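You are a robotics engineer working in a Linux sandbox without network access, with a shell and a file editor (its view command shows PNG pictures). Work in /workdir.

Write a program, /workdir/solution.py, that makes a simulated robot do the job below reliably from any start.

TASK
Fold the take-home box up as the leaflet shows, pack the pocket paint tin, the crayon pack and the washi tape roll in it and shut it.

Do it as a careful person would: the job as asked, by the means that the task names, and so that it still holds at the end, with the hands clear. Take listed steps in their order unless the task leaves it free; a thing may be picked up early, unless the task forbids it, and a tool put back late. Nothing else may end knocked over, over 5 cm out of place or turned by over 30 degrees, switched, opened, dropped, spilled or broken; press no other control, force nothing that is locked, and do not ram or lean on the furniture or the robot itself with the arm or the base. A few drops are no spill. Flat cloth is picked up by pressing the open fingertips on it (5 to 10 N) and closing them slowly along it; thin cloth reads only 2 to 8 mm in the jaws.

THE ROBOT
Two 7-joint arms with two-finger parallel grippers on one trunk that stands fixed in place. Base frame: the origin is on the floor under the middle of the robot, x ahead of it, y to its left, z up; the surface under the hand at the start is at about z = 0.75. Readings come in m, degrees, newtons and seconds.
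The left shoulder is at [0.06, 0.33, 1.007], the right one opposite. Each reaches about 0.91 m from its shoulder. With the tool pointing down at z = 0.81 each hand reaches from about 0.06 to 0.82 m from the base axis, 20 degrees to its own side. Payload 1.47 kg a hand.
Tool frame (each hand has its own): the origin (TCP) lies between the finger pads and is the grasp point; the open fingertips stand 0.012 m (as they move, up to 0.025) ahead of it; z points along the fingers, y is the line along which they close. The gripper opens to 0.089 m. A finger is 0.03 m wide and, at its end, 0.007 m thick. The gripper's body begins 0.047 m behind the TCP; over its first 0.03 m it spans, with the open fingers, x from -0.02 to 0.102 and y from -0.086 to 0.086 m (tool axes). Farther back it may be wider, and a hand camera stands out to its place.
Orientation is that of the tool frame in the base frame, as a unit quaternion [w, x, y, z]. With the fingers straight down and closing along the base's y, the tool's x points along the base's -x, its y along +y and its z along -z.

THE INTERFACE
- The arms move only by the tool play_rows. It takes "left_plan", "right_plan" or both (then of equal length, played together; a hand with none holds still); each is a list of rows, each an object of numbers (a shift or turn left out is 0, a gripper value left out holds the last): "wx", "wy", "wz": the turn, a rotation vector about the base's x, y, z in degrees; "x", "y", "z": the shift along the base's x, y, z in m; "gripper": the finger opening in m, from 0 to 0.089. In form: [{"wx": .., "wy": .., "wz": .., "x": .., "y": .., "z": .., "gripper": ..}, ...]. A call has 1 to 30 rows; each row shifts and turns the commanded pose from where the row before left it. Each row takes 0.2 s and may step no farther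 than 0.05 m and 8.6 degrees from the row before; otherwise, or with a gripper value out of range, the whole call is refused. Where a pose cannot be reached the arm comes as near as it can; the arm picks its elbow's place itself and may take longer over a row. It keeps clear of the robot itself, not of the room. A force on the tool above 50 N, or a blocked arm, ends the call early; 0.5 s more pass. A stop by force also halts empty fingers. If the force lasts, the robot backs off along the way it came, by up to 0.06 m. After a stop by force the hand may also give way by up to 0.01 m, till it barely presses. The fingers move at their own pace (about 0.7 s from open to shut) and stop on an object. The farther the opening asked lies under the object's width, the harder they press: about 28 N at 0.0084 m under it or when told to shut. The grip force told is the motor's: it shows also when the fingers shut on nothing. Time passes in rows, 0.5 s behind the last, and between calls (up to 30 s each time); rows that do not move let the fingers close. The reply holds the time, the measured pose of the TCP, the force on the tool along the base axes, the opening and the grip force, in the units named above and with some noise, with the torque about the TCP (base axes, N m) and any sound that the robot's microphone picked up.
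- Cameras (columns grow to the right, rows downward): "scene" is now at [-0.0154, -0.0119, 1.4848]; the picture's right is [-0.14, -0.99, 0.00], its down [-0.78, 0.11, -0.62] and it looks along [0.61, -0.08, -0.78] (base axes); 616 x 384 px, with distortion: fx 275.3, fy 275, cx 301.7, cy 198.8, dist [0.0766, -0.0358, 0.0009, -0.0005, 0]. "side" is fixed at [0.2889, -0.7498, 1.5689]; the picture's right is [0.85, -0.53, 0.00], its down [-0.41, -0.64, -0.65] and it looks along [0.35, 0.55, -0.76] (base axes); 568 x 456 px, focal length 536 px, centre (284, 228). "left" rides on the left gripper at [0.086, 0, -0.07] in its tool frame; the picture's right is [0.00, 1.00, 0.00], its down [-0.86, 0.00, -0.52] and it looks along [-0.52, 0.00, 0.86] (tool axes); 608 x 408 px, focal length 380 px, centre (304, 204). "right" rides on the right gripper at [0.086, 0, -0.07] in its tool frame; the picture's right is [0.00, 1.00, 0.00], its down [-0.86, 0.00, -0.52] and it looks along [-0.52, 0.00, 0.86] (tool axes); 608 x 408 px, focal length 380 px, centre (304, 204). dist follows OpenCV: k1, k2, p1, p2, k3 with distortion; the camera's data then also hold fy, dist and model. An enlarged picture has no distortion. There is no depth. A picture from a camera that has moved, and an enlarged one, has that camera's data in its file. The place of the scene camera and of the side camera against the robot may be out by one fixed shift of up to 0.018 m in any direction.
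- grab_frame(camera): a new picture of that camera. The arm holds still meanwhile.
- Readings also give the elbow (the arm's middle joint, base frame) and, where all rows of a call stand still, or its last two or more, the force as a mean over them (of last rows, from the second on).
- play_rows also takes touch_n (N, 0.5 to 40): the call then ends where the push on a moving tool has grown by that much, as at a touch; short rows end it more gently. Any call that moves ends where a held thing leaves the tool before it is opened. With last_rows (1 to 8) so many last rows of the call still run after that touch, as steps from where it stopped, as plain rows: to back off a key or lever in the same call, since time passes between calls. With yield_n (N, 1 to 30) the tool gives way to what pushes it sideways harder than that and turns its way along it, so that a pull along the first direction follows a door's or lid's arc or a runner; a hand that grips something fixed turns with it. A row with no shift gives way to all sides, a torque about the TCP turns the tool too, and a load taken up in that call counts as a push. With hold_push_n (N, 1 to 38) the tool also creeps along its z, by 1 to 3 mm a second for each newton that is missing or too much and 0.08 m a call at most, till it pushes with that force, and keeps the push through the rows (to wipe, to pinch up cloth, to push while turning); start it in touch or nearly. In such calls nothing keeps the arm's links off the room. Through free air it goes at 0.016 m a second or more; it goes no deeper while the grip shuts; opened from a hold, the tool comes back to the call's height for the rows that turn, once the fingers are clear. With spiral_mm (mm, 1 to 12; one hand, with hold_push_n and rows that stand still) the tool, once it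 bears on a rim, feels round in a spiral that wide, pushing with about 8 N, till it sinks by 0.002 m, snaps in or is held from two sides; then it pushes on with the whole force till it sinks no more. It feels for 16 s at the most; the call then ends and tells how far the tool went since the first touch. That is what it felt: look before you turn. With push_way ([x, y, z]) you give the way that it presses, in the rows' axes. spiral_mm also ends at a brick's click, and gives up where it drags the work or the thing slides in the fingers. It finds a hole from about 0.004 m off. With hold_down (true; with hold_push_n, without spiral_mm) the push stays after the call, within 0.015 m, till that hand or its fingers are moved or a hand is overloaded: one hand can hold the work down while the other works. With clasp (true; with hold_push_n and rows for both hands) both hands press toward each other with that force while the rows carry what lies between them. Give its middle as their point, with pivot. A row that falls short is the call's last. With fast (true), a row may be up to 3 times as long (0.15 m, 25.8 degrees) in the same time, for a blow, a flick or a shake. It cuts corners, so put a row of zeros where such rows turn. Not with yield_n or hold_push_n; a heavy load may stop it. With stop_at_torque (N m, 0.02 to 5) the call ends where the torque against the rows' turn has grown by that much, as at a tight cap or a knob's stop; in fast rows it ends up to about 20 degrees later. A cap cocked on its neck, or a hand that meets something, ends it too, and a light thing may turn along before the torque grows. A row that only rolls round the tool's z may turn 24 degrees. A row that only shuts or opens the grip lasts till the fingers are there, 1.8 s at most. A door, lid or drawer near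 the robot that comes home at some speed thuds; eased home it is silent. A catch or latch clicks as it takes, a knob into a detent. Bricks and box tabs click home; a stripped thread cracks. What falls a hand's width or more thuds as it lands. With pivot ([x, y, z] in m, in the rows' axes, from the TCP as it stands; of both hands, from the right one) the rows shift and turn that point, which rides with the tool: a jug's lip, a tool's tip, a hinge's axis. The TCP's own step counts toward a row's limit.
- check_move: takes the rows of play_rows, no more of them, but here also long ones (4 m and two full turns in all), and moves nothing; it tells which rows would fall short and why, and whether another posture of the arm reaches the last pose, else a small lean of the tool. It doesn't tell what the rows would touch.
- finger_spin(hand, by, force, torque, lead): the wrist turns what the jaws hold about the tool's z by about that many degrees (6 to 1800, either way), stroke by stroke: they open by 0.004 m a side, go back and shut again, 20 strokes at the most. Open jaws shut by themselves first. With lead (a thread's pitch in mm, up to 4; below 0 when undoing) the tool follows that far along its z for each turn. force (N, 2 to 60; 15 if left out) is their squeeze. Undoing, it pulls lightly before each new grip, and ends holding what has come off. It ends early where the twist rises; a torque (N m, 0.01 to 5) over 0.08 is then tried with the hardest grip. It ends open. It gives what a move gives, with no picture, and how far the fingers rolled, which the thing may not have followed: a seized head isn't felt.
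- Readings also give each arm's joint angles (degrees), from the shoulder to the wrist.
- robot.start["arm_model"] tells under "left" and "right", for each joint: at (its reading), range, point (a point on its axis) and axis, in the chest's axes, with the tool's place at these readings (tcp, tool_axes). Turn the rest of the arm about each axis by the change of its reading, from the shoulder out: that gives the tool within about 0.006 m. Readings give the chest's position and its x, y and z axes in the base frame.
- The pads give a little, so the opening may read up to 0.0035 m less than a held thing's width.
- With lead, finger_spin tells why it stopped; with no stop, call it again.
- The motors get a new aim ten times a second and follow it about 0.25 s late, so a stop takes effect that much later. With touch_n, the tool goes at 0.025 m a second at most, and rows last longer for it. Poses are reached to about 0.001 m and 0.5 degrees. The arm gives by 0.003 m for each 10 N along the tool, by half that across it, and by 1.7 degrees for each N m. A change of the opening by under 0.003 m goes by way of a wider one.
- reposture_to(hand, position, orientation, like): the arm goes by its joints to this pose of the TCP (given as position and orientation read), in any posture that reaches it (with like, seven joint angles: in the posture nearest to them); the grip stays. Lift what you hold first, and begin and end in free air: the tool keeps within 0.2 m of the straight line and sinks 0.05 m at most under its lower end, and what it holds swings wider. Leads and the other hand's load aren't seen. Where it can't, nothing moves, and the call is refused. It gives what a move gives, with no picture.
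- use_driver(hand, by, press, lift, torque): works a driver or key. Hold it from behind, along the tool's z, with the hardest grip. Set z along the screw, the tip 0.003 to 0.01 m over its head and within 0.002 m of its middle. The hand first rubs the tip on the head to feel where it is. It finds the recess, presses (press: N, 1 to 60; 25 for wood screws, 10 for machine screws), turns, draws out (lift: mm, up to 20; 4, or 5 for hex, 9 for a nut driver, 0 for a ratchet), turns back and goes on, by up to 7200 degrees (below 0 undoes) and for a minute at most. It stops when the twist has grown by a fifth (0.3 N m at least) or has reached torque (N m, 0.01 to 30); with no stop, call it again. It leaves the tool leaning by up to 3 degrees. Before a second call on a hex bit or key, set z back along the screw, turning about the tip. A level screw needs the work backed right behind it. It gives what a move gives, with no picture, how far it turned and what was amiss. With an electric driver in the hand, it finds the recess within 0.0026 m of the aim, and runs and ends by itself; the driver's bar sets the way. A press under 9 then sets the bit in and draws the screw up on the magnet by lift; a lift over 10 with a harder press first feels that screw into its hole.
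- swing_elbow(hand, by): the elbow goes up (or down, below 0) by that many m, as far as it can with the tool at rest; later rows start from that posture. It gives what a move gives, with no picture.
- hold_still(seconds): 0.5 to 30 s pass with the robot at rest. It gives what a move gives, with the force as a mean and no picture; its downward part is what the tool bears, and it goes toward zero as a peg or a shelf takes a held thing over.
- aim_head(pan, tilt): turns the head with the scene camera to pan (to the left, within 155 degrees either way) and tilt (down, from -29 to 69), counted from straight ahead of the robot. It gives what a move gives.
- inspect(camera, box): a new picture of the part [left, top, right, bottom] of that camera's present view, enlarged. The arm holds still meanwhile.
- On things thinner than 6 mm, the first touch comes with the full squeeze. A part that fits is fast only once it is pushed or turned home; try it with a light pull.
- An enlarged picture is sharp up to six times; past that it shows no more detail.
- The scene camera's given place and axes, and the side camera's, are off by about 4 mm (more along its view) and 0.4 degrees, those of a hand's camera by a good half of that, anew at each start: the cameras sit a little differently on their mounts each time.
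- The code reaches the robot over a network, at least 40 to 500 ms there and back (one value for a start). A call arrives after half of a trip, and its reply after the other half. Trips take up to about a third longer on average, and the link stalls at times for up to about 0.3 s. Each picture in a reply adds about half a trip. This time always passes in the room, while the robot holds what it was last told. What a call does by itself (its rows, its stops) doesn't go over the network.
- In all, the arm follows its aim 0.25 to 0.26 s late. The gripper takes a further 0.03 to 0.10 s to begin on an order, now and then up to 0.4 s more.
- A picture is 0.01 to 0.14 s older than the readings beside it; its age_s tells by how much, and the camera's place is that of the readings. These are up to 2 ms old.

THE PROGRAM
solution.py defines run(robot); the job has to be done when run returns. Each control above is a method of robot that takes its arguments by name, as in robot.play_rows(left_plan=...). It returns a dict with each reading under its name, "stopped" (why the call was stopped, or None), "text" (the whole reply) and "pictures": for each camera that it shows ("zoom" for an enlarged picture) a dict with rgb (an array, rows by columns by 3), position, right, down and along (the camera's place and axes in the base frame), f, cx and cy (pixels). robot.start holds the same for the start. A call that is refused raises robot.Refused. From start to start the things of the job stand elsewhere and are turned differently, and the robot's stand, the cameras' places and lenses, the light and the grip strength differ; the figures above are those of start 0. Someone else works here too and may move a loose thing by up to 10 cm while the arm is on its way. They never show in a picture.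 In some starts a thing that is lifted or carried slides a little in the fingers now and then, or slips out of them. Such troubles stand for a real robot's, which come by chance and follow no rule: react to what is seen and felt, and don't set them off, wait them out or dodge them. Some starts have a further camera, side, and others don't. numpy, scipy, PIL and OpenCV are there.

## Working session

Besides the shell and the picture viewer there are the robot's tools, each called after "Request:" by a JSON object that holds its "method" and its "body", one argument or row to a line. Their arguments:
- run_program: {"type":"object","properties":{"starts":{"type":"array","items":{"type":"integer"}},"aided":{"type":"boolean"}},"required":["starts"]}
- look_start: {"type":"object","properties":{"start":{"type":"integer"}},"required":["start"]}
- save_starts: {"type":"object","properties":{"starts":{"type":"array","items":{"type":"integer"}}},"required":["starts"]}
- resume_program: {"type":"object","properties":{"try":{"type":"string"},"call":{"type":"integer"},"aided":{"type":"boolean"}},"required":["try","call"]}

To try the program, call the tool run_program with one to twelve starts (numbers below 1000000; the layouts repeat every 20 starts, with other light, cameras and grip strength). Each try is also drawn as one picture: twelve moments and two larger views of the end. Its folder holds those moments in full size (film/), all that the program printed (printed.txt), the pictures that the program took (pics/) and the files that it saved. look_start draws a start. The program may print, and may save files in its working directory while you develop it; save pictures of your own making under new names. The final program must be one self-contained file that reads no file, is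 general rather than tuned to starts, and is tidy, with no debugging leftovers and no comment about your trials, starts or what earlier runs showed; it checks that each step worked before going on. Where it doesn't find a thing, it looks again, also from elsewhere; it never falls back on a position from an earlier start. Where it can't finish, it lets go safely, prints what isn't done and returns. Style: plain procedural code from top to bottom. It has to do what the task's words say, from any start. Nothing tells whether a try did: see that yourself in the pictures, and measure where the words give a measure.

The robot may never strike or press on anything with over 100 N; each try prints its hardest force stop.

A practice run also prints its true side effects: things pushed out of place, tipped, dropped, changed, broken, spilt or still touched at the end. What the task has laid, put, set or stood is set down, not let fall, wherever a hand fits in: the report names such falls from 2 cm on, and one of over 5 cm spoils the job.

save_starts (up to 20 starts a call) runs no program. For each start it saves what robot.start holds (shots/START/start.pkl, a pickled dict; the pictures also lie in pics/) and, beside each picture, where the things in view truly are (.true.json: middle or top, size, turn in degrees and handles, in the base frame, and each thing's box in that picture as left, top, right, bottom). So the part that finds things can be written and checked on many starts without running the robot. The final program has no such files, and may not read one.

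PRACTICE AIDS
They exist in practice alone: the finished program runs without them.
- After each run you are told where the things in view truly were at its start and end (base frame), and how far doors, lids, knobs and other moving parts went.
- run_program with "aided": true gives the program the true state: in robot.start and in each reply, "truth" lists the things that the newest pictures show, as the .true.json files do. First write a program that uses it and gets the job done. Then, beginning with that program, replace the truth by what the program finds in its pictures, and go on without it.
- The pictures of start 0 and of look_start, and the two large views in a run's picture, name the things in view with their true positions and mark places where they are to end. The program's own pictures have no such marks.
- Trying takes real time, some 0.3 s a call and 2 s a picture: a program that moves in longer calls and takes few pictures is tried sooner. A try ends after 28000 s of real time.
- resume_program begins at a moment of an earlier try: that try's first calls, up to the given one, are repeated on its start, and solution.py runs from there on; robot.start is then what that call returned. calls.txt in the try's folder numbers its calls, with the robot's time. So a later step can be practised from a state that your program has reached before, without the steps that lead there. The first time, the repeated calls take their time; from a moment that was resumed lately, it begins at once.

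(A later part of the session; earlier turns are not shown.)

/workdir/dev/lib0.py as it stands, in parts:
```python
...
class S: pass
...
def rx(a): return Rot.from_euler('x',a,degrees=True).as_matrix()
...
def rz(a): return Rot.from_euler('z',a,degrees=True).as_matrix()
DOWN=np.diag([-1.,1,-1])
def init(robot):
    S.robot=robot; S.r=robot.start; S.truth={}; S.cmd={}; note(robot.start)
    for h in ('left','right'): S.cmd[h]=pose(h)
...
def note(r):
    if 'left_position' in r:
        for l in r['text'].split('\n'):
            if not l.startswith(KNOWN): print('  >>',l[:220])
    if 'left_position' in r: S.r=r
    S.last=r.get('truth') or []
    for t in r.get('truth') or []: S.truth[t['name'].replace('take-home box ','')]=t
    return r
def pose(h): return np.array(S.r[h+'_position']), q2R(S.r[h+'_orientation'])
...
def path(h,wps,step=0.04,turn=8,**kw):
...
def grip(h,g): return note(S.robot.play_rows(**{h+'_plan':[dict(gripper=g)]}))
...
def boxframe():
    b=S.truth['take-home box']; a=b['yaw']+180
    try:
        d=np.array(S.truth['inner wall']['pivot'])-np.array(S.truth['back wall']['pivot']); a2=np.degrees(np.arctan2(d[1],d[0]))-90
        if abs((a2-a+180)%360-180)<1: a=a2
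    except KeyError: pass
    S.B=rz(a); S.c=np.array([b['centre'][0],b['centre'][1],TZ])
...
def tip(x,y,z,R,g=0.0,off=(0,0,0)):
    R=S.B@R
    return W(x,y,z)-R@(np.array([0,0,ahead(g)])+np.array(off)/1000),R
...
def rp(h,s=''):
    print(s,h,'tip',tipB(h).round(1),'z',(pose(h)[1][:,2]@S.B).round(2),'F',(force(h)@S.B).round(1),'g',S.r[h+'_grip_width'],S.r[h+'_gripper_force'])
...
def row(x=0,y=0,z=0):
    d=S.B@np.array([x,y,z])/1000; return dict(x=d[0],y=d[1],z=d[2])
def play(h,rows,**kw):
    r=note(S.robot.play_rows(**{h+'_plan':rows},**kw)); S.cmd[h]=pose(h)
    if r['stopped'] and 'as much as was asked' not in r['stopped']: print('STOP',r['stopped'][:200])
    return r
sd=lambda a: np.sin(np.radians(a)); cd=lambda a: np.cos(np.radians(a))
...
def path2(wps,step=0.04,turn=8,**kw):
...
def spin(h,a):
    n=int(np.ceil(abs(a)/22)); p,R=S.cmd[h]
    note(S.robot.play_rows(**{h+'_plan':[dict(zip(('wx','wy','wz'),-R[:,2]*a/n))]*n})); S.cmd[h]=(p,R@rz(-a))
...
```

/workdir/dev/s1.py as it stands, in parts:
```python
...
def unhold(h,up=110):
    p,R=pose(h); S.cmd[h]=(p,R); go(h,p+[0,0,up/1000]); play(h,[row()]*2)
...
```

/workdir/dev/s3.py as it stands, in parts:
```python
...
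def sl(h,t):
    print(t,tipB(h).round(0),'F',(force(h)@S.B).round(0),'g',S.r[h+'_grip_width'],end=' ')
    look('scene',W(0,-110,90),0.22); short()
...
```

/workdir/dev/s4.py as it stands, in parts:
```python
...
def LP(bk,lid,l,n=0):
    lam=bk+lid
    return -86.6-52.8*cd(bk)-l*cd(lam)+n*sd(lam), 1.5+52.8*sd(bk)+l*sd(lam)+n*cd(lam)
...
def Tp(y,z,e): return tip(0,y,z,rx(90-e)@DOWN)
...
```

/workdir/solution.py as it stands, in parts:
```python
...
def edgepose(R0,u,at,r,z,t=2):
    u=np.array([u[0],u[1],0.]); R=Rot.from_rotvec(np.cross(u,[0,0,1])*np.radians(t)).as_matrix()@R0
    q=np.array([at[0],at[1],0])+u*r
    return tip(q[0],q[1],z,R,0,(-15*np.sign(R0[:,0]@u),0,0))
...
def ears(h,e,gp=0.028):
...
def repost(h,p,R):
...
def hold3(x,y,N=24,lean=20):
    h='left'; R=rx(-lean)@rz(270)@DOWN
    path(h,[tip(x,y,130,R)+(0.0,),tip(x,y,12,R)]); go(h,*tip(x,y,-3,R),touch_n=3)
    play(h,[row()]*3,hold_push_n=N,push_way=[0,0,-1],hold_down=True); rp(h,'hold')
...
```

Request:
{"method": "resume_program", "body": {
  "try": "040_start17",
  "call": 313,
  "aided": true
}}

```text
start 17: the program ran to its end; ended at 571 s after 42 calls; force stops 0; side effects: kit box is still touched; kit box lid is still touched; picture: runs/041_start17/film.png
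truly, at the start (base frame, m): take-home box middle [0.426, -0.091, 0.751], turned -176.0 degrees; pocket paint tin middle [0.6, 0.184, 0.759], turned 176.0 degrees; take-home box inside top [0.426, -0.093, 0.753], turned -176.0 degrees; crayon pack middle [0.458, 0.234, 0.759], turned 96.0 degrees; washi tape roll middle [0.328, 0.152, 0.759], turned -96.0 degrees; take-home box left side middle [0.534, -0.083, 0.751], turned to -0.0 degrees (shut 90.0, open 0.0); take-home box back wall middle [0.434, -0.204, 0.751], turned to -0.0 degrees (shut 90.0, open 0.0); take-home box front wall middle [0.418, 0.022, 0.751], turned to -0.0 degrees (shut 90.0, open 0.0); take-home box right side middle [0.318, -0.098, 0.751], turned to -0.0 degrees (shut 90.0, open 0.0); take-home box left back ear middle [0.542, -0.196, 0.751], turned to 0.0 degrees (shut 90.0, open 0.0); take-home box left front ear middle [0.526, 0.029, 0.751], turned to -0.0 degrees (shut 90.0, open 0.0); take-home box wall top middle [0.416, 0.052, 0.751], turned to -0.0 degrees (shut 90.0, open 0.0); take-home box right back ear middle [0.326, -0.211, 0.751], turned to 0.0 degrees (shut 90.0, open 0.0); take-home box inner wall middle [0.414, 0.081, 0.751], turned to -0.0 degrees (shut 90.0, open 0.0); take-home box right front ear middle [0.311, 0.014, 0.751], turned to -0.0 degrees (shut 90.0, open 0.0); box leaflet middle [0.721, -0.187, 0.883], turned -88.0 degrees
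truly, at the end (base frame, m): take-home box middle [0.425, -0.084, 0.751], turned -165.0 degrees; pocket paint tin middle [0.6, 0.184, 0.759], turned 176.0 degrees; take-home box inside top [0.425, -0.085, 0.753], turned -165.0 degrees; crayon pack middle [0.458, 0.234, 0.759], turned 96.0 degrees; washi tape roll middle [0.328, 0.152, 0.759], turned -96.0 degrees; take-home box inner wall middle [0.404, -0.007, 0.778], turned to 86.0 degrees (shut 90.0, open 0.0); take-home box front wall middle [0.403, 0.0, 0.778], turned to 89.5 degrees (shut 90.0, open 0.0); take-home box wall top middle [0.403, -0.003, 0.804], turned to 93.3 degrees (shut 90.0, open 0.0); take-home box lid flap middle [0.421, -0.07, 0.932], turned to 88.8 degrees (shut 90.0, open 0.0); take-home box lid middle [0.437, -0.13, 0.874], turned to 36.0 degrees (shut 90.0, open 0.0); take-home box left side middle [0.503, -0.063, 0.778], turned to 91.4 degrees (shut 90.0, open 0.0); take-home box right side middle [0.346, -0.105, 0.778], turned to 90.7 degrees (shut 90.0, open 0.0); take-home box right lid wing middle [0.357, -0.131, 0.866], turned to 89.2 degrees (shut 90.0, open 0.0); take-home box left lid wing middle [0.507, -0.091, 0.866], turned to 89.2 degrees (shut 90.0, open 0.0); take-home box back wall middle [0.448, -0.169, 0.778], turned to 85.8 degrees (shut 90.0, open 0.0); take-home box left back ear middle [0.496, -0.15, 0.777], turned to 91.2 degrees (shut 90.0, open 0.0)
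truly, parts that move: take-home box left side turns from 90 (shut) to 0 (open) degrees: -0 at the start, -0 to 91.4 on the way, 91.4 at the end; take-home box back wall turns from 90 (shut) to 0 (open) degrees: -0 at the start, -0.9 to 85.8 on the way, 85.8 at the end; take-home box front wall turns from 90 (shut) to 0 (open) degrees: -0 at the start, -0 to 90.5 on the way, 89.5 at the end; take-home box right side turns from 90 (shut) to 0 (open) degrees: -0 at the start, -0 to 91.4 on the way, 90.7 at the end; take-home box left back ear turns from 90 (shut) to 0 (open) degrees: 0 at the start, 0 to 171.1 on the way, 91.2 at the end; take-home box left front ear turns from 90 (shut) to 0 (open) degrees: -0 at the start, -0 to -0 on the way, -0 at the end; take-home box wall top turns from 90 (shut) to 0 (open) degrees: -0 at the start, -0 to 93.8 on the way, 93.3 at the end; take-home box right back ear turns from 90 (shut) to 0 (open) degrees: 0 at the start, 0 to 169.5 on the way, 90.7 at the end
hold left tip [ 1.4 33.8  7.5] z [-0.   -0.34 -0.94] F [-6.7  8.4 25.6] g 0.0 16.6
swept 128.9 pinched 0.0155 169.5 rest 90.9
 {'lid flap': 88.9, 'right back ear': 90.9, 'lid': 6.9, 'right lid wing': 90.1, 'left back ear': 80.0, 'left lid wing': 89.3, 'right side': 90.8, 'left side': 89.7, 'wall top': 93.4, 'inner wall': 85.8, 'front wall': 89.5} [0.426, -0.08, 0.751] -163.0 0
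swept 132.2 pinched 0.016 171.1 rest 91.2
 {'lid flap': 88.9, 'right back ear': 90.8, 'lid': 8.2, 'right lid wing': 90.1, 'left back ear': 91.2, 'left lid wing': 89.2, 'right side': 90.8, 'left side': 91.4, 'wall top': 93.3, 'inner wall': 85.9, 'front wall': 89.5} [0.424, -0.083, 0.751] -165.0 0
 right tip [ -76.1 -219.    23.5] z [-0.  0. -1.] F [-0.6 -1.7  1.5] g 0.0029 18.9
pulled [ -78. -113.  136.] F [ 2. -3. -5.] g 0.0029  A=90 B=93 C=86 sF=91 sN=91 ebF=91 ebN=91 bk=80 lid=-12 wN=90 fl=89 [0.424, -0.083, 0.752] -165.0 0
released [ -78. -179.  203.] F [1. 0. 1.] g 0.03  A=90 B=93 C=86 sF=91 sN=91 ebF=91 ebN=91 bk=28 lid=2 wN=89 fl=89 [0.425, -0.084, 0.751] -165.0 0
up [ -0. -86. 188.] F [-0. -0. -1.] g 0.0  A=90 B=93 C=86 sF=91 sN=91 ebF=91 ebN=91 lid=29 wF=89 wN=89 fl=89 [0.425, -0.084, 0.751] -165.0 0
120 [  0. -22. 173.] F [1. 0. 0.] g 0.0  A=90 B=93 C=86 sF=91 sN=91 ebF=91 bk=86 lid=36 wF=89 wN=89 fl=89 [0.425, -0.084, 0.751] -165.0 0
```

```bash
cd /workdir; cat > dev/t.py <<'EOF'
def run(robot):
    init(robot); note(robot.grab_frame(camera='scene')); boxframe()
    h='right'
    unhold('left',120); p,R=S.cmd['left']; path('left',[(p+S.B@[0,0.15,0.02],R)]); sl(h,'free'); boxframe()
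    def C(lam,bk=84,e=75): return Tp(*LP(bk,lam-bk,138,-3),e)
    path(h,[C(128,e=65),C(136,e=70),C(145)],step=0.01); sl(h,145)
    path(h,[C(153,e=80),C(160,e=85)],step=0.008); sl(h,160)
    path(h,[C(166,e=90),C(170,e=90)],step=0.005); sl(h,170)
    path(h,[C(175,87,90),C(180,90,90)],step=0.005); sl(h,180)
    play(h,[row()]*4,hold_push_n=10,push_way=[0,0,-1]); sl(h,'pressed')
    unhold(h,80); sl(h,'free')
    robot.hold_still(seconds=10); sl(h,'later')
EOF
cat dev/lib0.py dev/s1.py dev/s2.py dev/s3.py dev/s4.py dev/t.py > solution.py; tail -1 runs/041_start17/calls.txt
```

```text
355 570.3 s inspect
```

Request:
{"method": "resume_program", "body": {
  "try": "041_start17",
  "call": 355,
  "aided": true
}}

```text
start 17: the program ran to its end; ended at 605 s after 21 calls; force stops 2, the hardest at 54 N; side effects: kit box flap is still touched; picture: runs/042_start17/film.png
truly, at the start (base frame, m): take-home box middle [0.426, -0.091, 0.751], turned -176.0 degrees; pocket paint tin middle [0.6, 0.184, 0.759], turned 176.0 degrees; take-home box inside top [0.426, -0.093, 0.753], turned -176.0 degrees; crayon pack middle [0.458, 0.234, 0.759], turned 96.0 degrees; washi tape roll middle [0.328, 0.152, 0.759], turned -96.0 degrees; take-home box left side middle [0.534, -0.083, 0.751], turned to -0.0 degrees (shut 90.0, open 0.0); take-home box back wall middle [0.434, -0.204, 0.751], turned to -0.0 degrees (shut 90.0, open 0.0); take-home box front wall middle [0.418, 0.022, 0.751], turned to -0.0 degrees (shut 90.0, open 0.0); take-home box right side middle [0.318, -0.098, 0.751], turned to -0.0 degrees (shut 90.0, open 0.0); take-home box left back ear middle [0.542, -0.196, 0.751], turned to 0.0 degrees (shut 90.0, open 0.0);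 take-home box left front ear middle [0.526, 0.029, 0.751], turned to -0.0 degrees (shut 90.0, open 0.0); take-home box wall top middle [0.416, 0.052, 0.751], turned to -0.0 degrees (shut 90.0, open 0.0); take-home box right back ear middle [0.326, -0.211, 0.751], turned to 0.0 degrees (shut 90.0, open 0.0); take-home box inner wall middle [0.414, 0.081, 0.751], turned to -0.0 degrees (shut 90.0, open 0.0); take-home box right front ear middle [0.311, 0.014, 0.751], turned to -0.0 degrees (shut 90.0, open 0.0); box leaflet middle [0.721, -0.187, 0.883], turned -88.0 degrees
truly, at the end (base frame, m): take-home box middle [0.347, 0.185, 0.751], turned -164.0 degrees; pocket paint tin middle [0.6, 0.184, 0.759], turned 176.0 degrees; take-home box inside top [0.348, 0.183, 0.753], turned -164.0 degrees; crayon pack middle [0.458, 0.234, 0.759], turned 96.0 degrees; washi tape roll middle [0.285, 0.282, 0.759], turned -83.0 degrees; take-home box lid middle [0.373, 0.095, 0.874], turned to 49.2 degrees (shut 90.0, open 0.0); take-home box lid flap middle [0.363, 0.129, 0.971], turned to 18.1 degrees (shut 90.0, open 0.0); take-home box left lid wing middle [0.442, 0.137, 0.872], turned to 88.8 degrees (shut 90.0, open 0.0); take-home box right lid wing middle [0.293, 0.094, 0.872], turned to 89.2 degrees (shut 90.0, open 0.0); take-home box left back ear middle [0.42, 0.119, 0.777], turned to 90.4 degrees (shut 90.0, open 0.0); take-home box back wall middle [0.375, 0.087, 0.774], turned to 56.8 degrees (shut 90.0, open 0.0); take-home box right back ear middle [0.321, 0.09, 0.778], turned to 90.0 degrees (shut 90.0, open 0.0); take-home box left side middle [0.425, 0.207, 0.778], turned to 91.4 degrees (shut 90.0, open 0.0); take-home box right side middle [0.269,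 0.162, 0.778], turned to 90.7 degrees (shut 90.0, open 0.0); take-home box wall top middle [0.324, 0.265, 0.804], turned to 93.2 degrees (shut 90.0, open 0.0); take-home box inner wall middle [0.325, 0.261, 0.778], turned to 86.0 degrees (shut 90.0, open 0.0)
truly, parts that move: take-home box left side turns from 90 (shut) to 0 (open) degrees: -0 at the start, -0 to 91.4 on the way, 91.4 at the end; take-home box back wall turns from 90 (shut) to 0 (open) degrees: -0 at the start, -0 to 85.8 on the way, 56.8 at the end; take-home box front wall turns from 90 (shut) to 0 (open) degrees: -0 at the start, -0 to 89.5 on the way, 89.5 at the end; take-home box right side turns from 90 (shut) to 0 (open) degrees: -0 at the start, -0 to 91.4 on the way, 90.7 at the end; take-home box left back ear turns from 90 (shut) to 0 (open) degrees: 0 at the start, 0 to 171.1 on the way, 90.4 at the end; take-home box left front ear turns from 90 (shut) to 0 (open) degrees: -0 at the start, -0 to -0 on the way, -0 at the end; take-home box wall top turns from 90 (shut) to 0 (open) degrees: -0 at the start, -0 to 93.7 on the way, 93.2 at the end; take-home box right back ear turns from 90 (shut) to 0 (open) degrees: 0 at the start, 0 to 169.5 on the way, 90 at the end
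free [ -0. -21. 173.] F [1. 0. 0.] g 0.0  A=90 B=93 C=86 sF=91 sN=91 efN=90 bk=61 lid=17 wF=89 wN=89 fl=59 [0.39, 0.04, 0.751] -164.0 0
145 [  2.  18. 138.] F [-1. -6.  3.] g 0.0  B=93 C=86 sF=91 sN=91 ebF=90 ebN=90 bk=42 lid=59 wF=89 wN=89 fl=36 [0.354, 0.17, 0.751] -164.0 0
160 [  5.  31. 111.] F [ -2. -23.  11.] g 0.0  B=93 C=86 sF=91 sN=91 ebF=90 ebN=90 bk=45 lid=69 wF=89 wN=89 fl=-17 [0.355, 0.17, 0.751] -165.0 0
STOP right stopped in row 5 (right hand): the force on the tool passed its limit at 53 N (the readings are from after the stop) (hand on the other arm); the commanded pose is now the measured one
170 [  8.  35. 111.] F [-2. -3.  4.] g 0.0  B=93 C=86 sF=91 sN=91 ebF=90 ebN=90 bk=53 lid=59 wF=89 wN=89 fl=-10 [0.352, 0.176, 0.751] -165.0 0
  >> right hand out of reach, approached as far as the arm can: row 8 (row 8: the arm would meet the other arm; short by 0.004 m and 1.0 degrees)
STOP right stopped in row 8 (right hand): the force on the tool passed its limit at 54 N (the readings are from after the stop); the commanded pose is now the measured one
180 [ 10.  41. 104.] F [ 2. -3.  1.] g 0.0  B=93 C=86 sF=91 sN=91 ebF=90 ebN=90 bk=54 lid=59 wF=89 wN=89 fl=-9 [0.348, 0.182, 0.751] -164.0 0
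pressed [ 11.  39. 100.] F [-0. -6.  7.] g 0.0  B=93 C=86 sF=91 sN=91 ebF=90 ebN=90 bk=51 lid=62 wF=89 wN=89 fl=-10 [0.348, 0.183, 0.751] -164.0 0
free [ 11.  37. 169.] F [ -0. -10. -11.] g 0.0  B=93 C=86 sF=91 sN=91 ebF=90 ebN=90 bk=57 lid=49 wF=89 wN=89 fl=18 [0.347, 0.185, 0.751] -164.0 0
later [ 11.  37. 169.] F [ -0. -10. -11.] g 0.0  B=93 C=86 sF=91 sN=91 ebF=90 ebN=90 bk=57 lid=49 wF=89 wN=89 fl=18 [0.347, 0.185, 0.751] -164.0 0
```

```bash
cd /workdir; cat >> dev/s4.py <<'EOF'
def stopper():
    h='left'; R=rx(-20)@rz(270)@DOWN; g=0.08
    path(h,[tip(0,130,140,R,g)+(g,),tip(0,125,25,R,g),tip(0,104,25,R,g)]); rp(h,'stop')
def shut():
    h='right'
    def C(lam,bk=84,e=75,n=-3): bk=min(bk,lam); return Tp(*LP(bk,lam-bk,140,n),e)
    def K(lam,e=90):
        y,z=LP(lam,0,165); return Tp(y-8,z-25,e)
    path(h,[Tp(-280,260,90)+(0.0,),K(42)]); path(h,[K(a) for a in (50,60,70,80,90)],step=0.015); sl(h,90)
    path(h,[C(100,e=75,n=-5),C(110,e=70),C(120,e=70)],step=0.012); sl(h,120)
    path(h,[C(128,e=70),C(136,e=70),C(145)],step=0.01); sl(h,145)
    path(h,[C(153,e=80),C(160,e=85)],step=0.008); sl(h,160)
    path(h,[C(166,e=90),C(170,e=90)],step=0.005); sl(h,170)
    path(h,[C(175,87,90),C(180,90,90)],step=0.005,touch_n=15); sl(h,180)
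    play(h,[row()]*4,hold_push_n=10,push_way=[0,0,-1]); sl(h,'pressed')
    p,R=pose(h); S.cmd[h]=(p,R); path(h,[(p+[0,0,0.02],R)],step=0.004); sl(h,'eased')
    unhold(h,80); sl(h,'free')
    S.robot.hold_still(seconds=10); sl(h,'later')
EOF
cat > dev/t.py <<'EOF'
def run(robot):
    init(robot); note(robot.grab_frame(camera='scene')); boxframe()
    h='right'
    path(h,[Tp(*LP(min(a,86),max(a-86,0),135,-6),60) for a in (110,95,80,65,50)]+[Tp(-290,150,60),Tp(-290,250,90)],step=0.02); sl(h,'back')
    unhold('left',120); boxframe(); stopper(); shut()
EOF
cat dev/lib0.py dev/s1.py dev/s2.py dev/s3.py dev/s4.py dev/t.py > solution.py
```

```text
(no output)
```

Request:
{"method": "resume_program", "body": {
  "try": "041_start17",
  "call": 355,
  "aided": true
}}

```text
start 17: the program ran to its end; ended at 621 s after 29 calls; force stops 0; side effects: none; picture: runs/043_start17/film.png
truly, at the start (base frame, m): take-home box middle [0.426, -0.091, 0.751], turned -176.0 degrees; pocket paint tin middle [0.6, 0.184, 0.759], turned 176.0 degrees; take-home box inside top [0.426, -0.093, 0.753], turned -176.0 degrees; crayon pack middle [0.458, 0.234, 0.759], turned 96.0 degrees; washi tape roll middle [0.328, 0.152, 0.759], turned -96.0 degrees; take-home box left side middle [0.534, -0.083, 0.751], turned to -0.0 degrees (shut 90.0, open 0.0); take-home box back wall middle [0.434, -0.204, 0.751], turned to -0.0 degrees (shut 90.0, open 0.0); take-home box front wall middle [0.418, 0.022, 0.751], turned to -0.0 degrees (shut 90.0, open 0.0); take-home box right side middle [0.318, -0.098, 0.751], turned to -0.0 degrees (shut 90.0, open 0.0); take-home box left back ear middle [0.542, -0.196, 0.751], turned to 0.0 degrees (shut 90.0, open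 0.0); take-home box left front ear middle [0.526, 0.029, 0.751], turned to -0.0 degrees (shut 90.0, open 0.0); take-home box wall top middle [0.416, 0.052, 0.751], turned to -0.0 degrees (shut 90.0, open 0.0); take-home box right back ear middle [0.326, -0.211, 0.751], turned to 0.0 degrees (shut 90.0, open 0.0); take-home box inner wall middle [0.414, 0.081, 0.751], turned to -0.0 degrees (shut 90.0, open 0.0); take-home box right front ear middle [0.311, 0.014, 0.751], turned to -0.0 degrees (shut 90.0, open 0.0); box leaflet middle [0.721, -0.187, 0.883], turned -88.0 degrees
truly, at the end (base frame, m): take-home box middle [0.424, -0.083, 0.751], turned -165.0 degrees; pocket paint tin middle [0.6, 0.184, 0.759], turned 176.0 degrees; take-home box inside top [0.424, -0.085, 0.753], turned -165.0 degrees; washi tape roll middle [0.328, 0.152, 0.759], turned -96.0 degrees; take-home box front wall middle [0.402, 0.001, 0.778], turned to 89.5 degrees (shut 90.0, open 0.0); take-home box wall top middle [0.402, -0.002, 0.804], turned to 93.2 degrees (shut 90.0, open 0.0); take-home box inner wall middle [0.403, -0.006, 0.778], turned to 86.0 degrees (shut 90.0, open 0.0); take-home box left side middle [0.502, -0.062, 0.778], turned to 91.4 degrees (shut 90.0, open 0.0); take-home box right side middle [0.346, -0.104, 0.778], turned to 90.7 degrees (shut 90.0, open 0.0); take-home box left back ear middle [0.495, -0.149, 0.777], turned to 91.1 degrees (shut 90.0, open 0.0); take-home box right back ear middle [0.395, -0.176, 0.778], turned to 90.6 degrees (shut 90.0, open 0.0); take-home box back wall middle [0.452, -0.188, 0.766], turned to 33.6 degrees (shut 90.0, open 0.0); take-home box left lid wing middle [0.547, -0.243, 0.848], turned to 89.2 degrees (shut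 90.0, open 0.0); take-home box right lid wing middle [0.398, -0.283, 0.848], turned to 89.2 degrees (shut 90.0, open 0.0); take-home box lid middle [0.475, -0.272, 0.83], turned to 3.1 degrees (shut 90.0, open 0.0); take-home box lid flap middle [0.488, -0.323, 0.896], turned to 89.6 degrees (shut 90.0, open 0.0)
truly, parts that move: take-home box left side turns from 90 (shut) to 0 (open) degrees: -0 at the start, -0 to 91.4 on the way, 91.4 at the end; take-home box back wall turns from 90 (shut) to 0 (open) degrees: -0 at the start, -0 to 85.8 on the way, 33.6 at the end; take-home box front wall turns from 90 (shut) to 0 (open) degrees: -0 at the start, -0 to 89.5 on the way, 89.5 at the end; take-home box right side turns from 90 (shut) to 0 (open) degrees: -0 at the start, -0 to 90.7 on the way, 90.7 at the end; take-home box left back ear turns from 90 (shut) to 0 (open) degrees: 0 at the start, 0 to 91.2 on the way, 91.1 at the end; take-home box left front ear turns from 90 (shut) to 0 (open) degrees: -0 at the start, -0 to -0 on the way, -0 at the end; take-home box wall top turns from 90 (shut) to 0 (open) degrees: -0 at the start, -0 to 93.3 on the way, 93.2 at the end; take-home box right back ear turns from 90 (shut) to 0 (open) degrees: 0 at the start, 0 to 90.7 on the way, 90.6 at the end
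back [  -1. -289.  249.] F [-1. -1.  1.] g 0.0  A=90 B=93 C=86 sF=91 sN=91 ebF=91 ebN=91 bk=33 lid=3 wN=89 fl=89 [0.425, -0.084, 0.751] -165.0 0
stop left tip [  1.1 103.3  26.1] z [-0.   -0.35 -0.94] F [-0.1 -0.8 -0.7] g 0.0803 0.1
90 [ -1. -93. 194.] F [-0.  1.  0.] g 0.0  A=90 B=93 C=86 sF=91 sN=91 ebF=91 ebN=91 lid=3 wF=89 wN=89 fl=90 [0.424, -0.082, 0.751] -165.0 0
120 [ -0. -25. 175.] F [0. 1. 0.] g 0.0  A=90 B=93 C=86 sF=91 sN=91 ebF=91 ebN=91 bk=34 lid=3 wF=89 wN=89 [0.424, -0.082, 0.751] -165.0 0
145 [ -3.  21. 136.] F [-0.  0.  0.] g 0.0  A=90 B=93 C=86 sF=91 sN=91 ebF=91 ebN=91 bk=34 lid=3 wF=89 wN=89 [0.424, -0.082, 0.751] -165.0 0
160 [ -2.  38. 104.] F [-0.  1.  0.] g 0.0  A=90 B=93 C=86 sF=91 sN=91 ebF=91 ebN=91 bk=34 lid=3 wF=89 wN=89 [0.424, -0.082, 0.751] -165.0 0
170 [-1. 44. 81.] F [ 0. -5.  6.] g 0.0  A=90 B=93 C=86 sF=91 sN=91 ebF=91 ebN=91 bk=34 lid=3 wF=89 wN=89 [0.424, -0.082, 0.751] -165.0 0
180 [ 3. 51. 64.] F [ -2. -14.  17.] g 0.0  A=90 B=93 C=86 sF=91 sN=91 ebF=91 ebN=91 bk=34 lid=3 wF=89 wN=89 [0.424, -0.082, 0.751] -165.0 0
pressed [ 3. 50. 66.] F [ -1. -14.  12.] g 0.0  A=90 B=93 C=86 sF=91 sN=91 ebF=91 ebN=91 bk=34 lid=3 wF=89 wN=89 [0.424, -0.082, 0.751] -165.0 0
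eased [ 0. 47. 77.] F [  2. -14.  -2.] g 0.0  A=90 B=93 C=86 sF=91 sN=91 ebF=91 ebN=91 bk=34 lid=3 wF=89 wN=89 [0.424, -0.082, 0.751] -165.0 0
free [  2.  51. 160.] F [-1.  0. -0.] g 0.0  A=90 B=93 C=86 sF=91 sN=91 ebF=91 ebN=91 bk=34 lid=3 wF=89 wN=89 [0.424, -0.083, 0.751] -165.0 0
later [  2.  51. 160.] F [-1.  0. -0.] g 0.0  A=90 B=93 C=86 sF=91 sN=91 ebF=91 ebN=91 bk=34 lid=3 wF=89 wN=89 [0.424, -0.083, 0.751] -165.0 0
```

```bash
cd /workdir; cat >> dev/s4.py <<'EOF'
def stopper():
    h='left'; R=rx(-35)@rz(270)@DOWN; g=0.08
    path(h,[tip(0,130,60,R,g)+(g,),tip(0,125,34,R,g),tip(0,101,34,R,g)]); rp(h,'stop')
def shut():
    h='right'
    def C(lam,bk=84,e=65,n=-3): bk=min(bk,lam); return Tp(*LP(bk,lam-bk,125,n),e)
    def K(lam,e=90):
        y,z=LP(lam,0,165); return Tp(y-8,z-30,e)
    path(h,[Tp(-320,260,90)+(0.0,),Tp(-320,80,80),K(30,80)]); path(h,[K(a,80) for a in (40,50,60,70,80,90)],step=0.015); sl(h,90)
    path(h,[C(100,e=65,n=-5),C(110,e=60),C(120,e=60)],step=0.012); sl(h,120)
    path(h,[C(128,e=60),C(136),C(145)],step=0.01); sl(h,145)
    path(h,[C(153),C(160)],step=0.008); sl(h,160)
    path(h,[C(166),C(170)],step=0.005); sl(h,170)
    path(h,[C(175,87),C(180,90)],step=0.005,touch_n=15); sl(h,180)
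    play(h,[row()]*4,hold_push_n=10,push_way=[0,0,-1]); sl(h,'pressed')
    p,R=pose(h); S.cmd[h]=(p,R); path(h,[(p+[0,0,0.02],R)],step=0.004); sl(h,'eased')
    unhold(h,80); sl(h,'free')
    S.robot.hold_still(seconds=10); sl(h,'later')
EOF
cat > dev/t.py <<'EOF'
def run(robot):
    init(robot); note(robot.grab_frame(camera='scene')); boxframe()
    path('right',[Tp(-100,260,90)])
    stopper(); shut()
EOF
cat dev/lib0.py dev/s1.py dev/s2.py dev/s3.py dev/s4.py dev/t.py > solution.py; tail -1 runs/043_start17/calls.txt
```

```text
384 620.8 s inspect
```

Request:
{"method": "resume_program", "body": {
  "try": "043_start17",
  "call": 384,
  "aided": true
}}

```text
start 17: the program ran to its end; ended at 664 s after 26 calls; force stops 0; side effects: none; picture: runs/044_start17/film.png
truly, at the start (base frame, m): take-home box middle [0.426, -0.091, 0.751], turned -176.0 degrees; pocket paint tin middle [0.6, 0.184, 0.759], turned 176.0 degrees; take-home box inside top [0.426, -0.093, 0.753], turned -176.0 degrees; crayon pack middle [0.458, 0.234, 0.759], turned 96.0 degrees; washi tape roll middle [0.328, 0.152, 0.759], turned -96.0 degrees; take-home box left side middle [0.534, -0.083, 0.751], turned to -0.0 degrees (shut 90.0, open 0.0); take-home box back wall middle [0.434, -0.204, 0.751], turned to -0.0 degrees (shut 90.0, open 0.0); take-home box front wall middle [0.418, 0.022, 0.751], turned to -0.0 degrees (shut 90.0, open 0.0); take-home box right side middle [0.318, -0.098, 0.751], turned to -0.0 degrees (shut 90.0, open 0.0); take-home box left back ear middle [0.542, -0.196, 0.751], turned to 0.0 degrees (shut 90.0, open 0.0); take-home box left front ear middle [0.526, 0.029, 0.751], turned to -0.0 degrees (shut 90.0, open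 0.0); take-home box wall top middle [0.416, 0.052, 0.751], turned to -0.0 degrees (shut 90.0, open 0.0); take-home box right back ear middle [0.326, -0.211, 0.751], turned to 0.0 degrees (shut 90.0, open 0.0); take-home box inner wall middle [0.414, 0.081, 0.751], turned to -0.0 degrees (shut 90.0, open 0.0); take-home box right front ear middle [0.311, 0.014, 0.751], turned to -0.0 degrees (shut 90.0, open 0.0); box leaflet middle [0.721, -0.187, 0.883], turned -88.0 degrees
truly, at the end (base frame, m): take-home box middle [0.424, -0.083, 0.751], turned -165.0 degrees; pocket paint tin middle [0.6, 0.184, 0.759], turned 176.0 degrees; take-home box inside top [0.424, -0.084, 0.753], turned -165.0 degrees; washi tape roll middle [0.328, 0.152, 0.759], turned -96.0 degrees; take-home box wall top middle [0.402, -0.002, 0.804], turned to 93.1 degrees (shut 90.0, open 0.0); take-home box front wall middle [0.402, 0.001, 0.778], turned to 89.5 degrees (shut 90.0, open 0.0); take-home box inner wall middle [0.403, -0.006, 0.778], turned to 86.1 degrees (shut 90.0, open 0.0); take-home box lid flap middle [0.454, -0.196, 0.955], turned to 85.2 degrees (shut 90.0, open 0.0); take-home box left side middle [0.502, -0.062, 0.778], turned to 91.4 degrees (shut 90.0, open 0.0); take-home box right side middle [0.345, -0.104, 0.778], turned to 90.7 degrees (shut 90.0, open 0.0); take-home box right lid wing middle [0.378, -0.21, 0.876], turned to 89.2 degrees (shut 90.0, open 0.0); take-home box left lid wing middle [0.527, -0.171, 0.876], turned to 89.5 degrees (shut 90.0, open 0.0); take-home box lid middle [0.458, -0.21, 0.87], turned to 39.8 degrees (shut 90.0, open 0.0); take-home box left back ear middle [0.495, -0.149, 0.777], turned to 91.1 degrees (shut 90.0, open 0.0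); take-home box right back ear middle [0.395, -0.176, 0.778], turned to 90.1 degrees (shut 90.0, open 0.0); take-home box back wall middle [0.451, -0.185, 0.77], turned to 44.9 degrees (shut 90.0, open 0.0)
truly, parts that move: take-home box left side turns from 90 (shut) to 0 (open) degrees: -0 at the start, -0 to 91.4 on the way, 91.4 at the end; take-home box back wall turns from 90 (shut) to 0 (open) degrees: -0 at the start, -0 to 90.5 on the way, 44.9 at the end; take-home box front wall turns from 90 (shut) to 0 (open) degrees: -0 at the start, -0 to 89.5 on the way, 89.5 at the end; take-home box right side turns from 90 (shut) to 0 (open) degrees: -0 at the start, -0 to 90.7 on the way, 90.7 at the end; take-home box left back ear turns from 90 (shut) to 0 (open) degrees: 0 at the start, 0 to 91.4 on the way, 91.1 at the end; take-home box left front ear turns from 90 (shut) to 0 (open) degrees: -0 at the start, -0 to -0 on the way, -0 at the end; take-home box wall top turns from 90 (shut) to 0 (open) degrees: -0 at the start, -0 to 93.3 on the way, 93.1 at the end; take-home box right back ear turns from 90 (shut) to 0 (open) degrees: 0 at the start, 0 to 91.2 on the way, 90.1 at the end
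stop left tip [ -0.4 100.8  33. ] z [ 0.   -0.57 -0.82] F [-0.9 -1.3 -0.2] g 0.0805 0.1
90 [ -3. -94. 189.] F [-1.  0.  0.] g 0.0  A=90 B=93 C=86 sF=91 sN=91 ebF=91 ebN=91 bk=74 lid=23 wF=89 wN=89 fl=90 [0.424, -0.084, 0.753] -165.0 1
120 [ -2. -30. 165.] F [0. 0. 1.] g 0.0  A=90 B=93 C=86 sF=91 sN=91 ebF=91 ebN=90 bk=87 lid=33 wF=89 wN=89 fl=90 [0.424, -0.083, 0.751] -165.0 0
145 [ -2.  11. 129.] F [ 0. -0.  0.] g 0.0  A=90 B=93 C=86 sF=91 sN=91 ebF=91 ebN=90 bk=90 lid=53 wF=90 wN=89 fl=90 [0.424, -0.083, 0.752] -165.0 0
160 [ -3.  27. 101.] F [0. 0. 2.] g 0.0  A=90 B=93 C=86 sF=91 sN=91 ebF=91 ebN=90 bk=90 lid=68 wF=90 wN=89 fl=89 [0.424, -0.083, 0.751] -165.0 0
170 [-3. 31. 89.] F [-5. -8. 17.] g 0.0  A=90 B=93 C=86 sF=91 sN=91 ebF=91 ebN=90 bk=90 lid=74 wF=90 wN=89 fl=89 [0.424, -0.083, 0.751] -165.0 0
180 [-3. 31. 90.] F [-1. -2.  3.] g 0.0  A=90 B=93 C=86 sF=91 sN=91 ebF=91 ebN=91 bk=90 lid=74 wF=90 wN=89 fl=87 [0.424, -0.083, 0.751] -165.0 0
pressed [-3. 30. 89.] F [-2. -2. 11.] g 0.0  A=90 B=93 C=86 sF=91 sN=91 ebF=91 ebN=91 bk=89 lid=75 wF=90 wN=89 fl=85 [0.424, -0.083, 0.751] -165.0 0
eased [ -3.  30. 104.] F [-1. -1.  0.] g 0.0  A=90 B=93 C=86 sF=91 sN=91 ebF=91 ebN=91 bk=90 lid=68 wF=90 wN=89 fl=85 [0.424, -0.083, 0.751] -165.0 0
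free [ -3.  28. 185.] F [-1. -0. -0.] g 0.0  A=90 B=93 C=86 sF=91 sN=91 ebF=91 ebN=90 bk=45 lid=40 wF=90 wN=89 fl=85 [0.424, -0.083, 0.751] -165.0 0
later [ -3.  28. 185.] F [-1. -0. -0.] g 0.0  A=90 B=93 C=86 sF=91 sN=91 ebF=91 ebN=90 bk=45 lid=40 wF=90 wN=89 fl=85 [0.424, -0.083, 0.751] -165.0 0
```

```bash
cd /workdir; tail -27 runs/044_start17/calls.txt | tr '\n' ';'; cat > dev/t.py <<'EOF'
def run(robot):
    init(robot); note(robot.grab_frame(camera='scene')); boxframe()
    h='right'
    def C(lam,bk=90,e=65,n=-3): return Tp(*LP(bk,lam-bk,125,n),e)
    R=rx(-55)@rz(360)@DOWN
    path('left',[tip(0,150,80,rx(-35)@rz(270)@DOWN)+(0.0,)]); path('left',[tip(0,170,120,rz(270)@DOWN)]); spin('left',-270)
    path('left',[tip(0,110,80,R)]); path('left',[tip(0,90,78,R),tip(0,74,78,R)],step=0.005); sl('left','flap')
    path2([{'left':tip(0,76,70,R),'right':C(169)}],step=0.004); sl(h,'in')
    path('left',[tip(0,120,80,R),tip(0,160,100,R)]); sl(h,'left out')
    path(h,[C(180)],step=0.005,touch_n=15); sl(h,180)
    play(h,[row()]*4,hold_push_n=10,push_way=[0,0,-1]); sl(h,'pressed')
    p,R=pose(h); S.cmd[h]=(p,R); path(h,[(p+[0,0,0.02],R)],step=0.004); sl(h,'eased')
    unhold(h,80); sl(h,'free')
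    S.robot.hold_still(seconds=10); sl(h,'later')
EOF
cat dev/lib0.py dev/s1.py dev/s2.py dev/s3.py dev/s4.py dev/t.py > solution.py
```

```text
384 620.8 s inspect;385 621.3 s grab_frame;386 623.2 s play_rows;387 624.9 s play_rows;388 628.2 s play_rows;389 632.6 s play_rows;390 632.9 s grab_frame;391 633.4 s inspect;392 635.5 s play_rows;393 635.8 s inspect;394 638.0 s play_rows;395 638.3 s inspect;396 640.2 s play_rows;397 640.5 s inspect;398 642.5 s play_rows;399 642.8 s inspect;400 644.5 s play_rows;401 644.8 s inspect;402 646.6 s play_rows;403 646.9 s inspect;404 649.0 s play_rows;405 649.3 s inspect;406 650.7 s play_rows;407 651.9 s play_rows;408 652.2 s inspect;409 663.1 s hold_still;410 663.5 s inspect;
```

Request:
{"method": "resume_program", "body": {
  "try": "044_start17",
  "call": 397,
  "aided": true
}}

```text
start 17: the program ran to its end; ended at 679 s after 23 calls; force stops 0; side effects: kit box lid is still touched; picture: runs/045_start17/film.png
truly, at the start (base frame, m): take-home box middle [0.426, -0.091, 0.751], turned -176.0 degrees; pocket paint tin middle [0.6, 0.184, 0.759], turned 176.0 degrees; take-home box inside top [0.426, -0.093, 0.753], turned -176.0 degrees; crayon pack middle [0.458, 0.234, 0.759], turned 96.0 degrees; washi tape roll middle [0.328, 0.152, 0.759], turned -96.0 degrees; take-home box left side middle [0.534, -0.083, 0.751], turned to -0.0 degrees (shut 90.0, open 0.0); take-home box back wall middle [0.434, -0.204, 0.751], turned to -0.0 degrees (shut 90.0, open 0.0); take-home box front wall middle [0.418, 0.022, 0.751], turned to -0.0 degrees (shut 90.0, open 0.0); take-home box right side middle [0.318, -0.098, 0.751], turned to -0.0 degrees (shut 90.0, open 0.0); take-home box left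 back ear middle [0.542, -0.196, 0.751], turned to 0.0 degrees (shut 90.0, open 0.0); take-home box left front ear middle [0.526, 0.029, 0.751], turned to -0.0 degrees (shut 90.0, open 0.0); take-home box wall top middle [0.416, 0.052, 0.751], turned to -0.0 degrees (shut 90.0, open 0.0); take-home box right back ear middle [0.326, -0.211, 0.751], turned to 0.0 degrees (shut 90.0, open 0.0); take-home box inner wall middle [0.414, 0.081, 0.751], turned to -0.0 degrees (shut 90.0, open 0.0); take-home box right front ear middle [0.311, 0.014, 0.751], turned to -0.0 degrees (shut 90.0, open 0.0); box leaflet middle [0.721, -0.187, 0.883], turned -88.0 degrees
truly, at the end (base frame, m): take-home box middle [0.424, -0.077, 0.751], turned -165.0 degrees; pocket paint tin middle [0.6, 0.184, 0.759], turned 176.0 degrees; take-home box inside top [0.425, -0.078, 0.753], turned -165.0 degrees; crayon pack middle [0.458, 0.234, 0.759], turned 96.0 degrees; washi tape roll middle [0.328, 0.152, 0.759], turned -96.0 degrees; take-home box lid flap middle [0.411, -0.025, 0.879], turned to 89.6 degrees (shut 90.0, open 0.0); take-home box lid middle [0.431, -0.102, 0.851], turned to 62.2 degrees (shut 90.0, open 0.0); take-home box wall top middle [0.403, 0.004, 0.804], turned to 93.1 degrees (shut 90.0, open 0.0); take-home box right lid wing middle [0.352, -0.107, 0.836], turned to 89.2 degrees (shut 90.0, open 0.0); take-home box front wall middle [0.402, 0.007, 0.778], turned to 89.5 degrees (shut 90.0, open 0.0); take-home box inner wall middle [0.404, 0.001, 0.778], turned to 86.2 degrees (shut 90.0, open 0.0); take-home box right side middle [0.346, -0.097, 0.778], turned to 90.7 degrees (shut 90.0, open 0.0); take-home box left side middle [0.503, -0.056, 0.778], turned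 to 91.3 degrees (shut 90.0, open 0.0); take-home box back wall middle [0.447, -0.163, 0.778], turned to 83.0 degrees (shut 90.0, open 0.0); take-home box left back ear middle [0.495, -0.144, 0.777], turned to 89.4 degrees (shut 90.0, open 0.0); box leaflet middle [0.754, -0.188, 0.883], turned -91.0 degrees
truly, parts that move: take-home box left side turns from 90 (shut) to 0 (open) degrees: -0 at the start, -0 to 91.4 on the way, 91.3 at the end; take-home box back wall turns from 90 (shut) to 0 (open) degrees: -0 at the start, -0 to 90.5 on the way, 83 at the end; take-home box front wall turns from 90 (shut) to 0 (open) degrees: -0 at the start, -0 to 89.5 on the way, 89.5 at the end; take-home box right side turns from 90 (shut) to 0 (open) degrees: -0 at the start, -0 to 90.7 on the way, 90.7 at the end; take-home box left back ear turns from 90 (shut) to 0 (open) degrees: 0 at the start, 0 to 91.1 on the way, 89.4 at the end; take-home box left front ear turns from 90 (shut) to 0 (open) degrees: -0 at the start, -0 to -0 on the way, -0 at the end; take-home box wall top turns from 90 (shut) to 0 (open) degrees: -0 at the start, -0 to 93.2 on the way, 93.1 at the end; take-home box right back ear turns from 90 (shut) to 0 (open) degrees: 0 at the start, 0 to 90.6 on the way, 89.3 at the end
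flap [ 2. 75. 79.] F [-1. -0. -0.] g 0.0002  A=90 B=93 C=86 sF=91 sN=91 ebF=91 ebN=90 bk=90 lid=67 wF=90 wN=89 fl=110 [0.422, -0.078, 0.751] -165.0 0
in [ 0. 34. 84.] F [-2. -4.  6.] g 0.0  A=90 B=93 C=86 sF=91 sN=91 ebF=91 ebN=90 bk=90 lid=76 wF=90 wN=89 fl=128 [0.424, -0.077, 0.751] -165.0 0
left out [-0. 35. 81.] F [ 0. -1.  1.] g 0.0  A=90 B=93 C=86 sF=91 sN=91 ebF=91 ebN=90 bk=90 lid=78 wF=90 wN=89 fl=97 [0.424, -0.077, 0.751] -165.0 0
180 [ 0. 38. 57.] F [-1.  1.  1.] g 0.0  A=90 B=93 C=86 sF=91 sN=91 ebF=91 ebN=90 bk=90 lid=90 wF=90 wN=89 fl=90 [0.424, -0.077, 0.751] -165.0 0
pressed [ 1. 38. 52.] F [-4. -2. 10.] g 0.0  A=90 B=93 C=86 sF=91 sN=91 ebF=91 ebN=90 bk=90 lid=92 wF=90 wN=89 fl=90 [0.424, -0.077, 0.751] -165.0 0
eased [ 1. 38. 68.] F [ 0. -1.  0.] g 0.0  A=90 B=93 C=86 sF=91 sN=91 ebF=90 ebN=90 bk=87 lid=88 wF=90 wN=89 fl=91 [0.424, -0.077, 0.751] -165.0 0
free [ -0.  39. 145.] F [1. 0. 0.] g 0.0  A=90 B=93 C=86 sF=91 sN=91 ebF=89 ebN=89 bk=83 lid=62 wF=90 wN=89 fl=90 [0.424, -0.077, 0.751] -165.0 0
later [ -0.  39. 145.] F [1. 0. 0.] g 0.0  A=90 B=93 C=86 sF=91 sN=91 ebF=89 ebN=89 bk=83 lid=62 wF=90 wN=89 fl=90 [0.424, -0.077, 0.751] -165.0 0
```

```bash
cd /workdir; cat > dev/s5.py <<'EOF'
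def J(y,z,e,g):
    R=rx(90-e)@rz(180)@DOWN
    return tip(0,y+g*500*sd(e),z+g*500*cd(e),R,g)+(g,)
def back():
    h='right'
    R0=rz(-90)@DOWN; u=np.array([0,-1.]); at=(0,-86.6); L=260.4
    def E(r,z): return edgepose(R0,u,at,r,z)
    def P(a): r=L-4.5-3*a/30; return E(r*cd(a),r*sd(a)+0.3)
    path(h,[E(L+9,90)+(0.0,),E(L+9,10)]); play(h,[row()]*2); path(h,[E(L+9,0.3),P(0)],step=0.004); rp(h)
    path(h,[P(a) for a in (1,2,4,6)],step=0.003)
    path(h,[P(a) for a in (10,15,20,25,30,35)],step=0.008); sl(h,'35')
    path(h,[E(L+25,130)],step=0.02); sl(h,'released')
    spin(h,-90)
    def A(lam,e,g,r=236,n=-2): return J(*LP(lam,0,r-52.8,n),e,g)
    g=0.075
    path(h,[J(-420,80,45,g),J(-410,6,45,g)]); path(h,[J(-325,6,45,g)],step=0.02); sl(h,'scoop')
    path(h,[A(a,45,g) for a in (10,20,30,40)],step=0.02); sl(h,'40')
    path(h,[A(40,45,x) for x in (0.055,0.035,0.015,0.004)]); grip(h,0); sl(h,'pinched')
    path(h,[A(a,a+3,0.003,238)[:2] for a in (50,60,70,80,90,96)],step=0.02); sl(h,'96')
    def Fl(lam,phi,g=0.005,lead=5):
        y,z=LP(lam,0,163.1); e=lam+phi
        return J(y-20*cd(e)-2.5*sd(e),z+20*sd(e)-2.5*cd(e),e+lead,g)
    path(h,[Fl(90,0,0.006,0)]); grip(h,0.006)
    path(h,[Fl(l,p)[:2] for l,p in ((80,10),(70,25),(60,42),(50,60),(42,78),(35,95))],step=0.012); sl(h,'flap')
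    path(h,[Fl(35,p,lead=0)[:2] for p in (75,52)]); grip(h,0.03); p,R=S.cmd[h]; path(h,[(p-R[:,2]*0.08,R)]); sl(h,'free')
def wingpose(s,lam,S_,x,N,psi,tau,g,lead=0):
    es=np.array([0,-cd(lam),sd(lam)]); eN=np.array([0,sd(lam),cd(lam)]); eX=np.array([s,0,0.])
    p=cd(psi)*eX+sd(psi)*eN
    z=-(cd(tau)*es+sd(tau)*p); xx=(-sd(tau)*es+cd(tau)*p)*s; R=np.stack([xx,np.cross(z,xx),z],1)
    q=np.array([0,-86.6,1.5])+S_*es+(77+x)*eX+N*eN
    return tip(*q,R,g,(-lead*s,0,0))+(g,)
def wing(s,lam):
    h='right'
    def Fk(w,tau,g,S_=161,d=22,lam=lam): return wingpose(s,lam,S_,d*cd(w),d*sd(w),w,tau,g)
    path(h,[Fk(0,25,0.07,S_=290,d=80),Fk(0,25,0.07)]); sl(h,'around')
    path(h,[Fk(0,25,0.005)]); grip(h,0.005)
    path(h,[Fk(w,t,0.005,lam=l)[:2] for w,t,l in ((15,27,42),(30,30,46),(45,33,50),(60,36,50),(75,39,50),(90,42,50),(105,45,50),(118,45,50),(130,45,50))],step=0.01,turn=5); sl(h,'forked')
    path(h,[Fk(w,t,0.005,lam=l)[:2] for w,t,l in ((110,45,45),(90,45,40),(72,40,lam))],turn=6)
    path(h,[Fk(72,40,0.03)]); path(h,[Fk(72,40,0.03,S_=230,d=85)]); sl(h,'free')
    def Pn(x,N,psi,g,lam,S_=160): return wingpose(s,lam,S_,x-g*500*sd(psi),N+g*500*cd(psi),psi,35,g,15)
    path(h,[Pn(60,20,20,0.038,lam,230),Pn(50,-35,-30,0.038,lam,190),Pn(-3,-28,-30,0.038,lam)])
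    l2=lam+15
    path(h,[Pn(-3,-2,-30,0.038,lam),Pn(-3,-2,-30,0.038,l2)],step=0.015); sl(h,'wedge')
    path(h,[Pn(-12,-2,-5,0.033,l2),Pn(-30,-2,0,0.030,l2)],step=0.005,turn=4); sl(h,'swept')
    path(h,[Pn(-30,-2,0,0.012,l2)],step=0.003); grip(h,0.012); sl(h,'pinched')
    path(h,[Pn(-30,-2,0,0.04,l2)]); path(h,[Pn(-5,-2,0,0.04,l2),Pn(-5,-8,0,0.04,lam)],step=0.015); path(h,[Pn(30,-8,0,0.04,lam,190),Pn(70,-2,0,0.04,lam,290)]); sl(h,'rest')
EOF
cat > dev/t.py <<'EOF'
def run(robot):
    init(robot); note(robot.grab_frame(camera='scene')); boxframe()
    unhold('left',130); unhold('left',5)
    repost('left',*tip(0,50,180,rx(-20)@rz(270)@DOWN))
    hold3(0,35)
    repost('right',*tip(0,-200,170,rz(-90)@DOWN))
    ears('right',-1,0.018); boxframe()
    back(); boxframe()
    wing(-1,S.truth['back wall']['now']+S.truth['lid']['now']*0.7)
EOF
cat dev/lib0.py dev/s[1-5].py dev/t.py > solution.py
```

```text
(no output)
```

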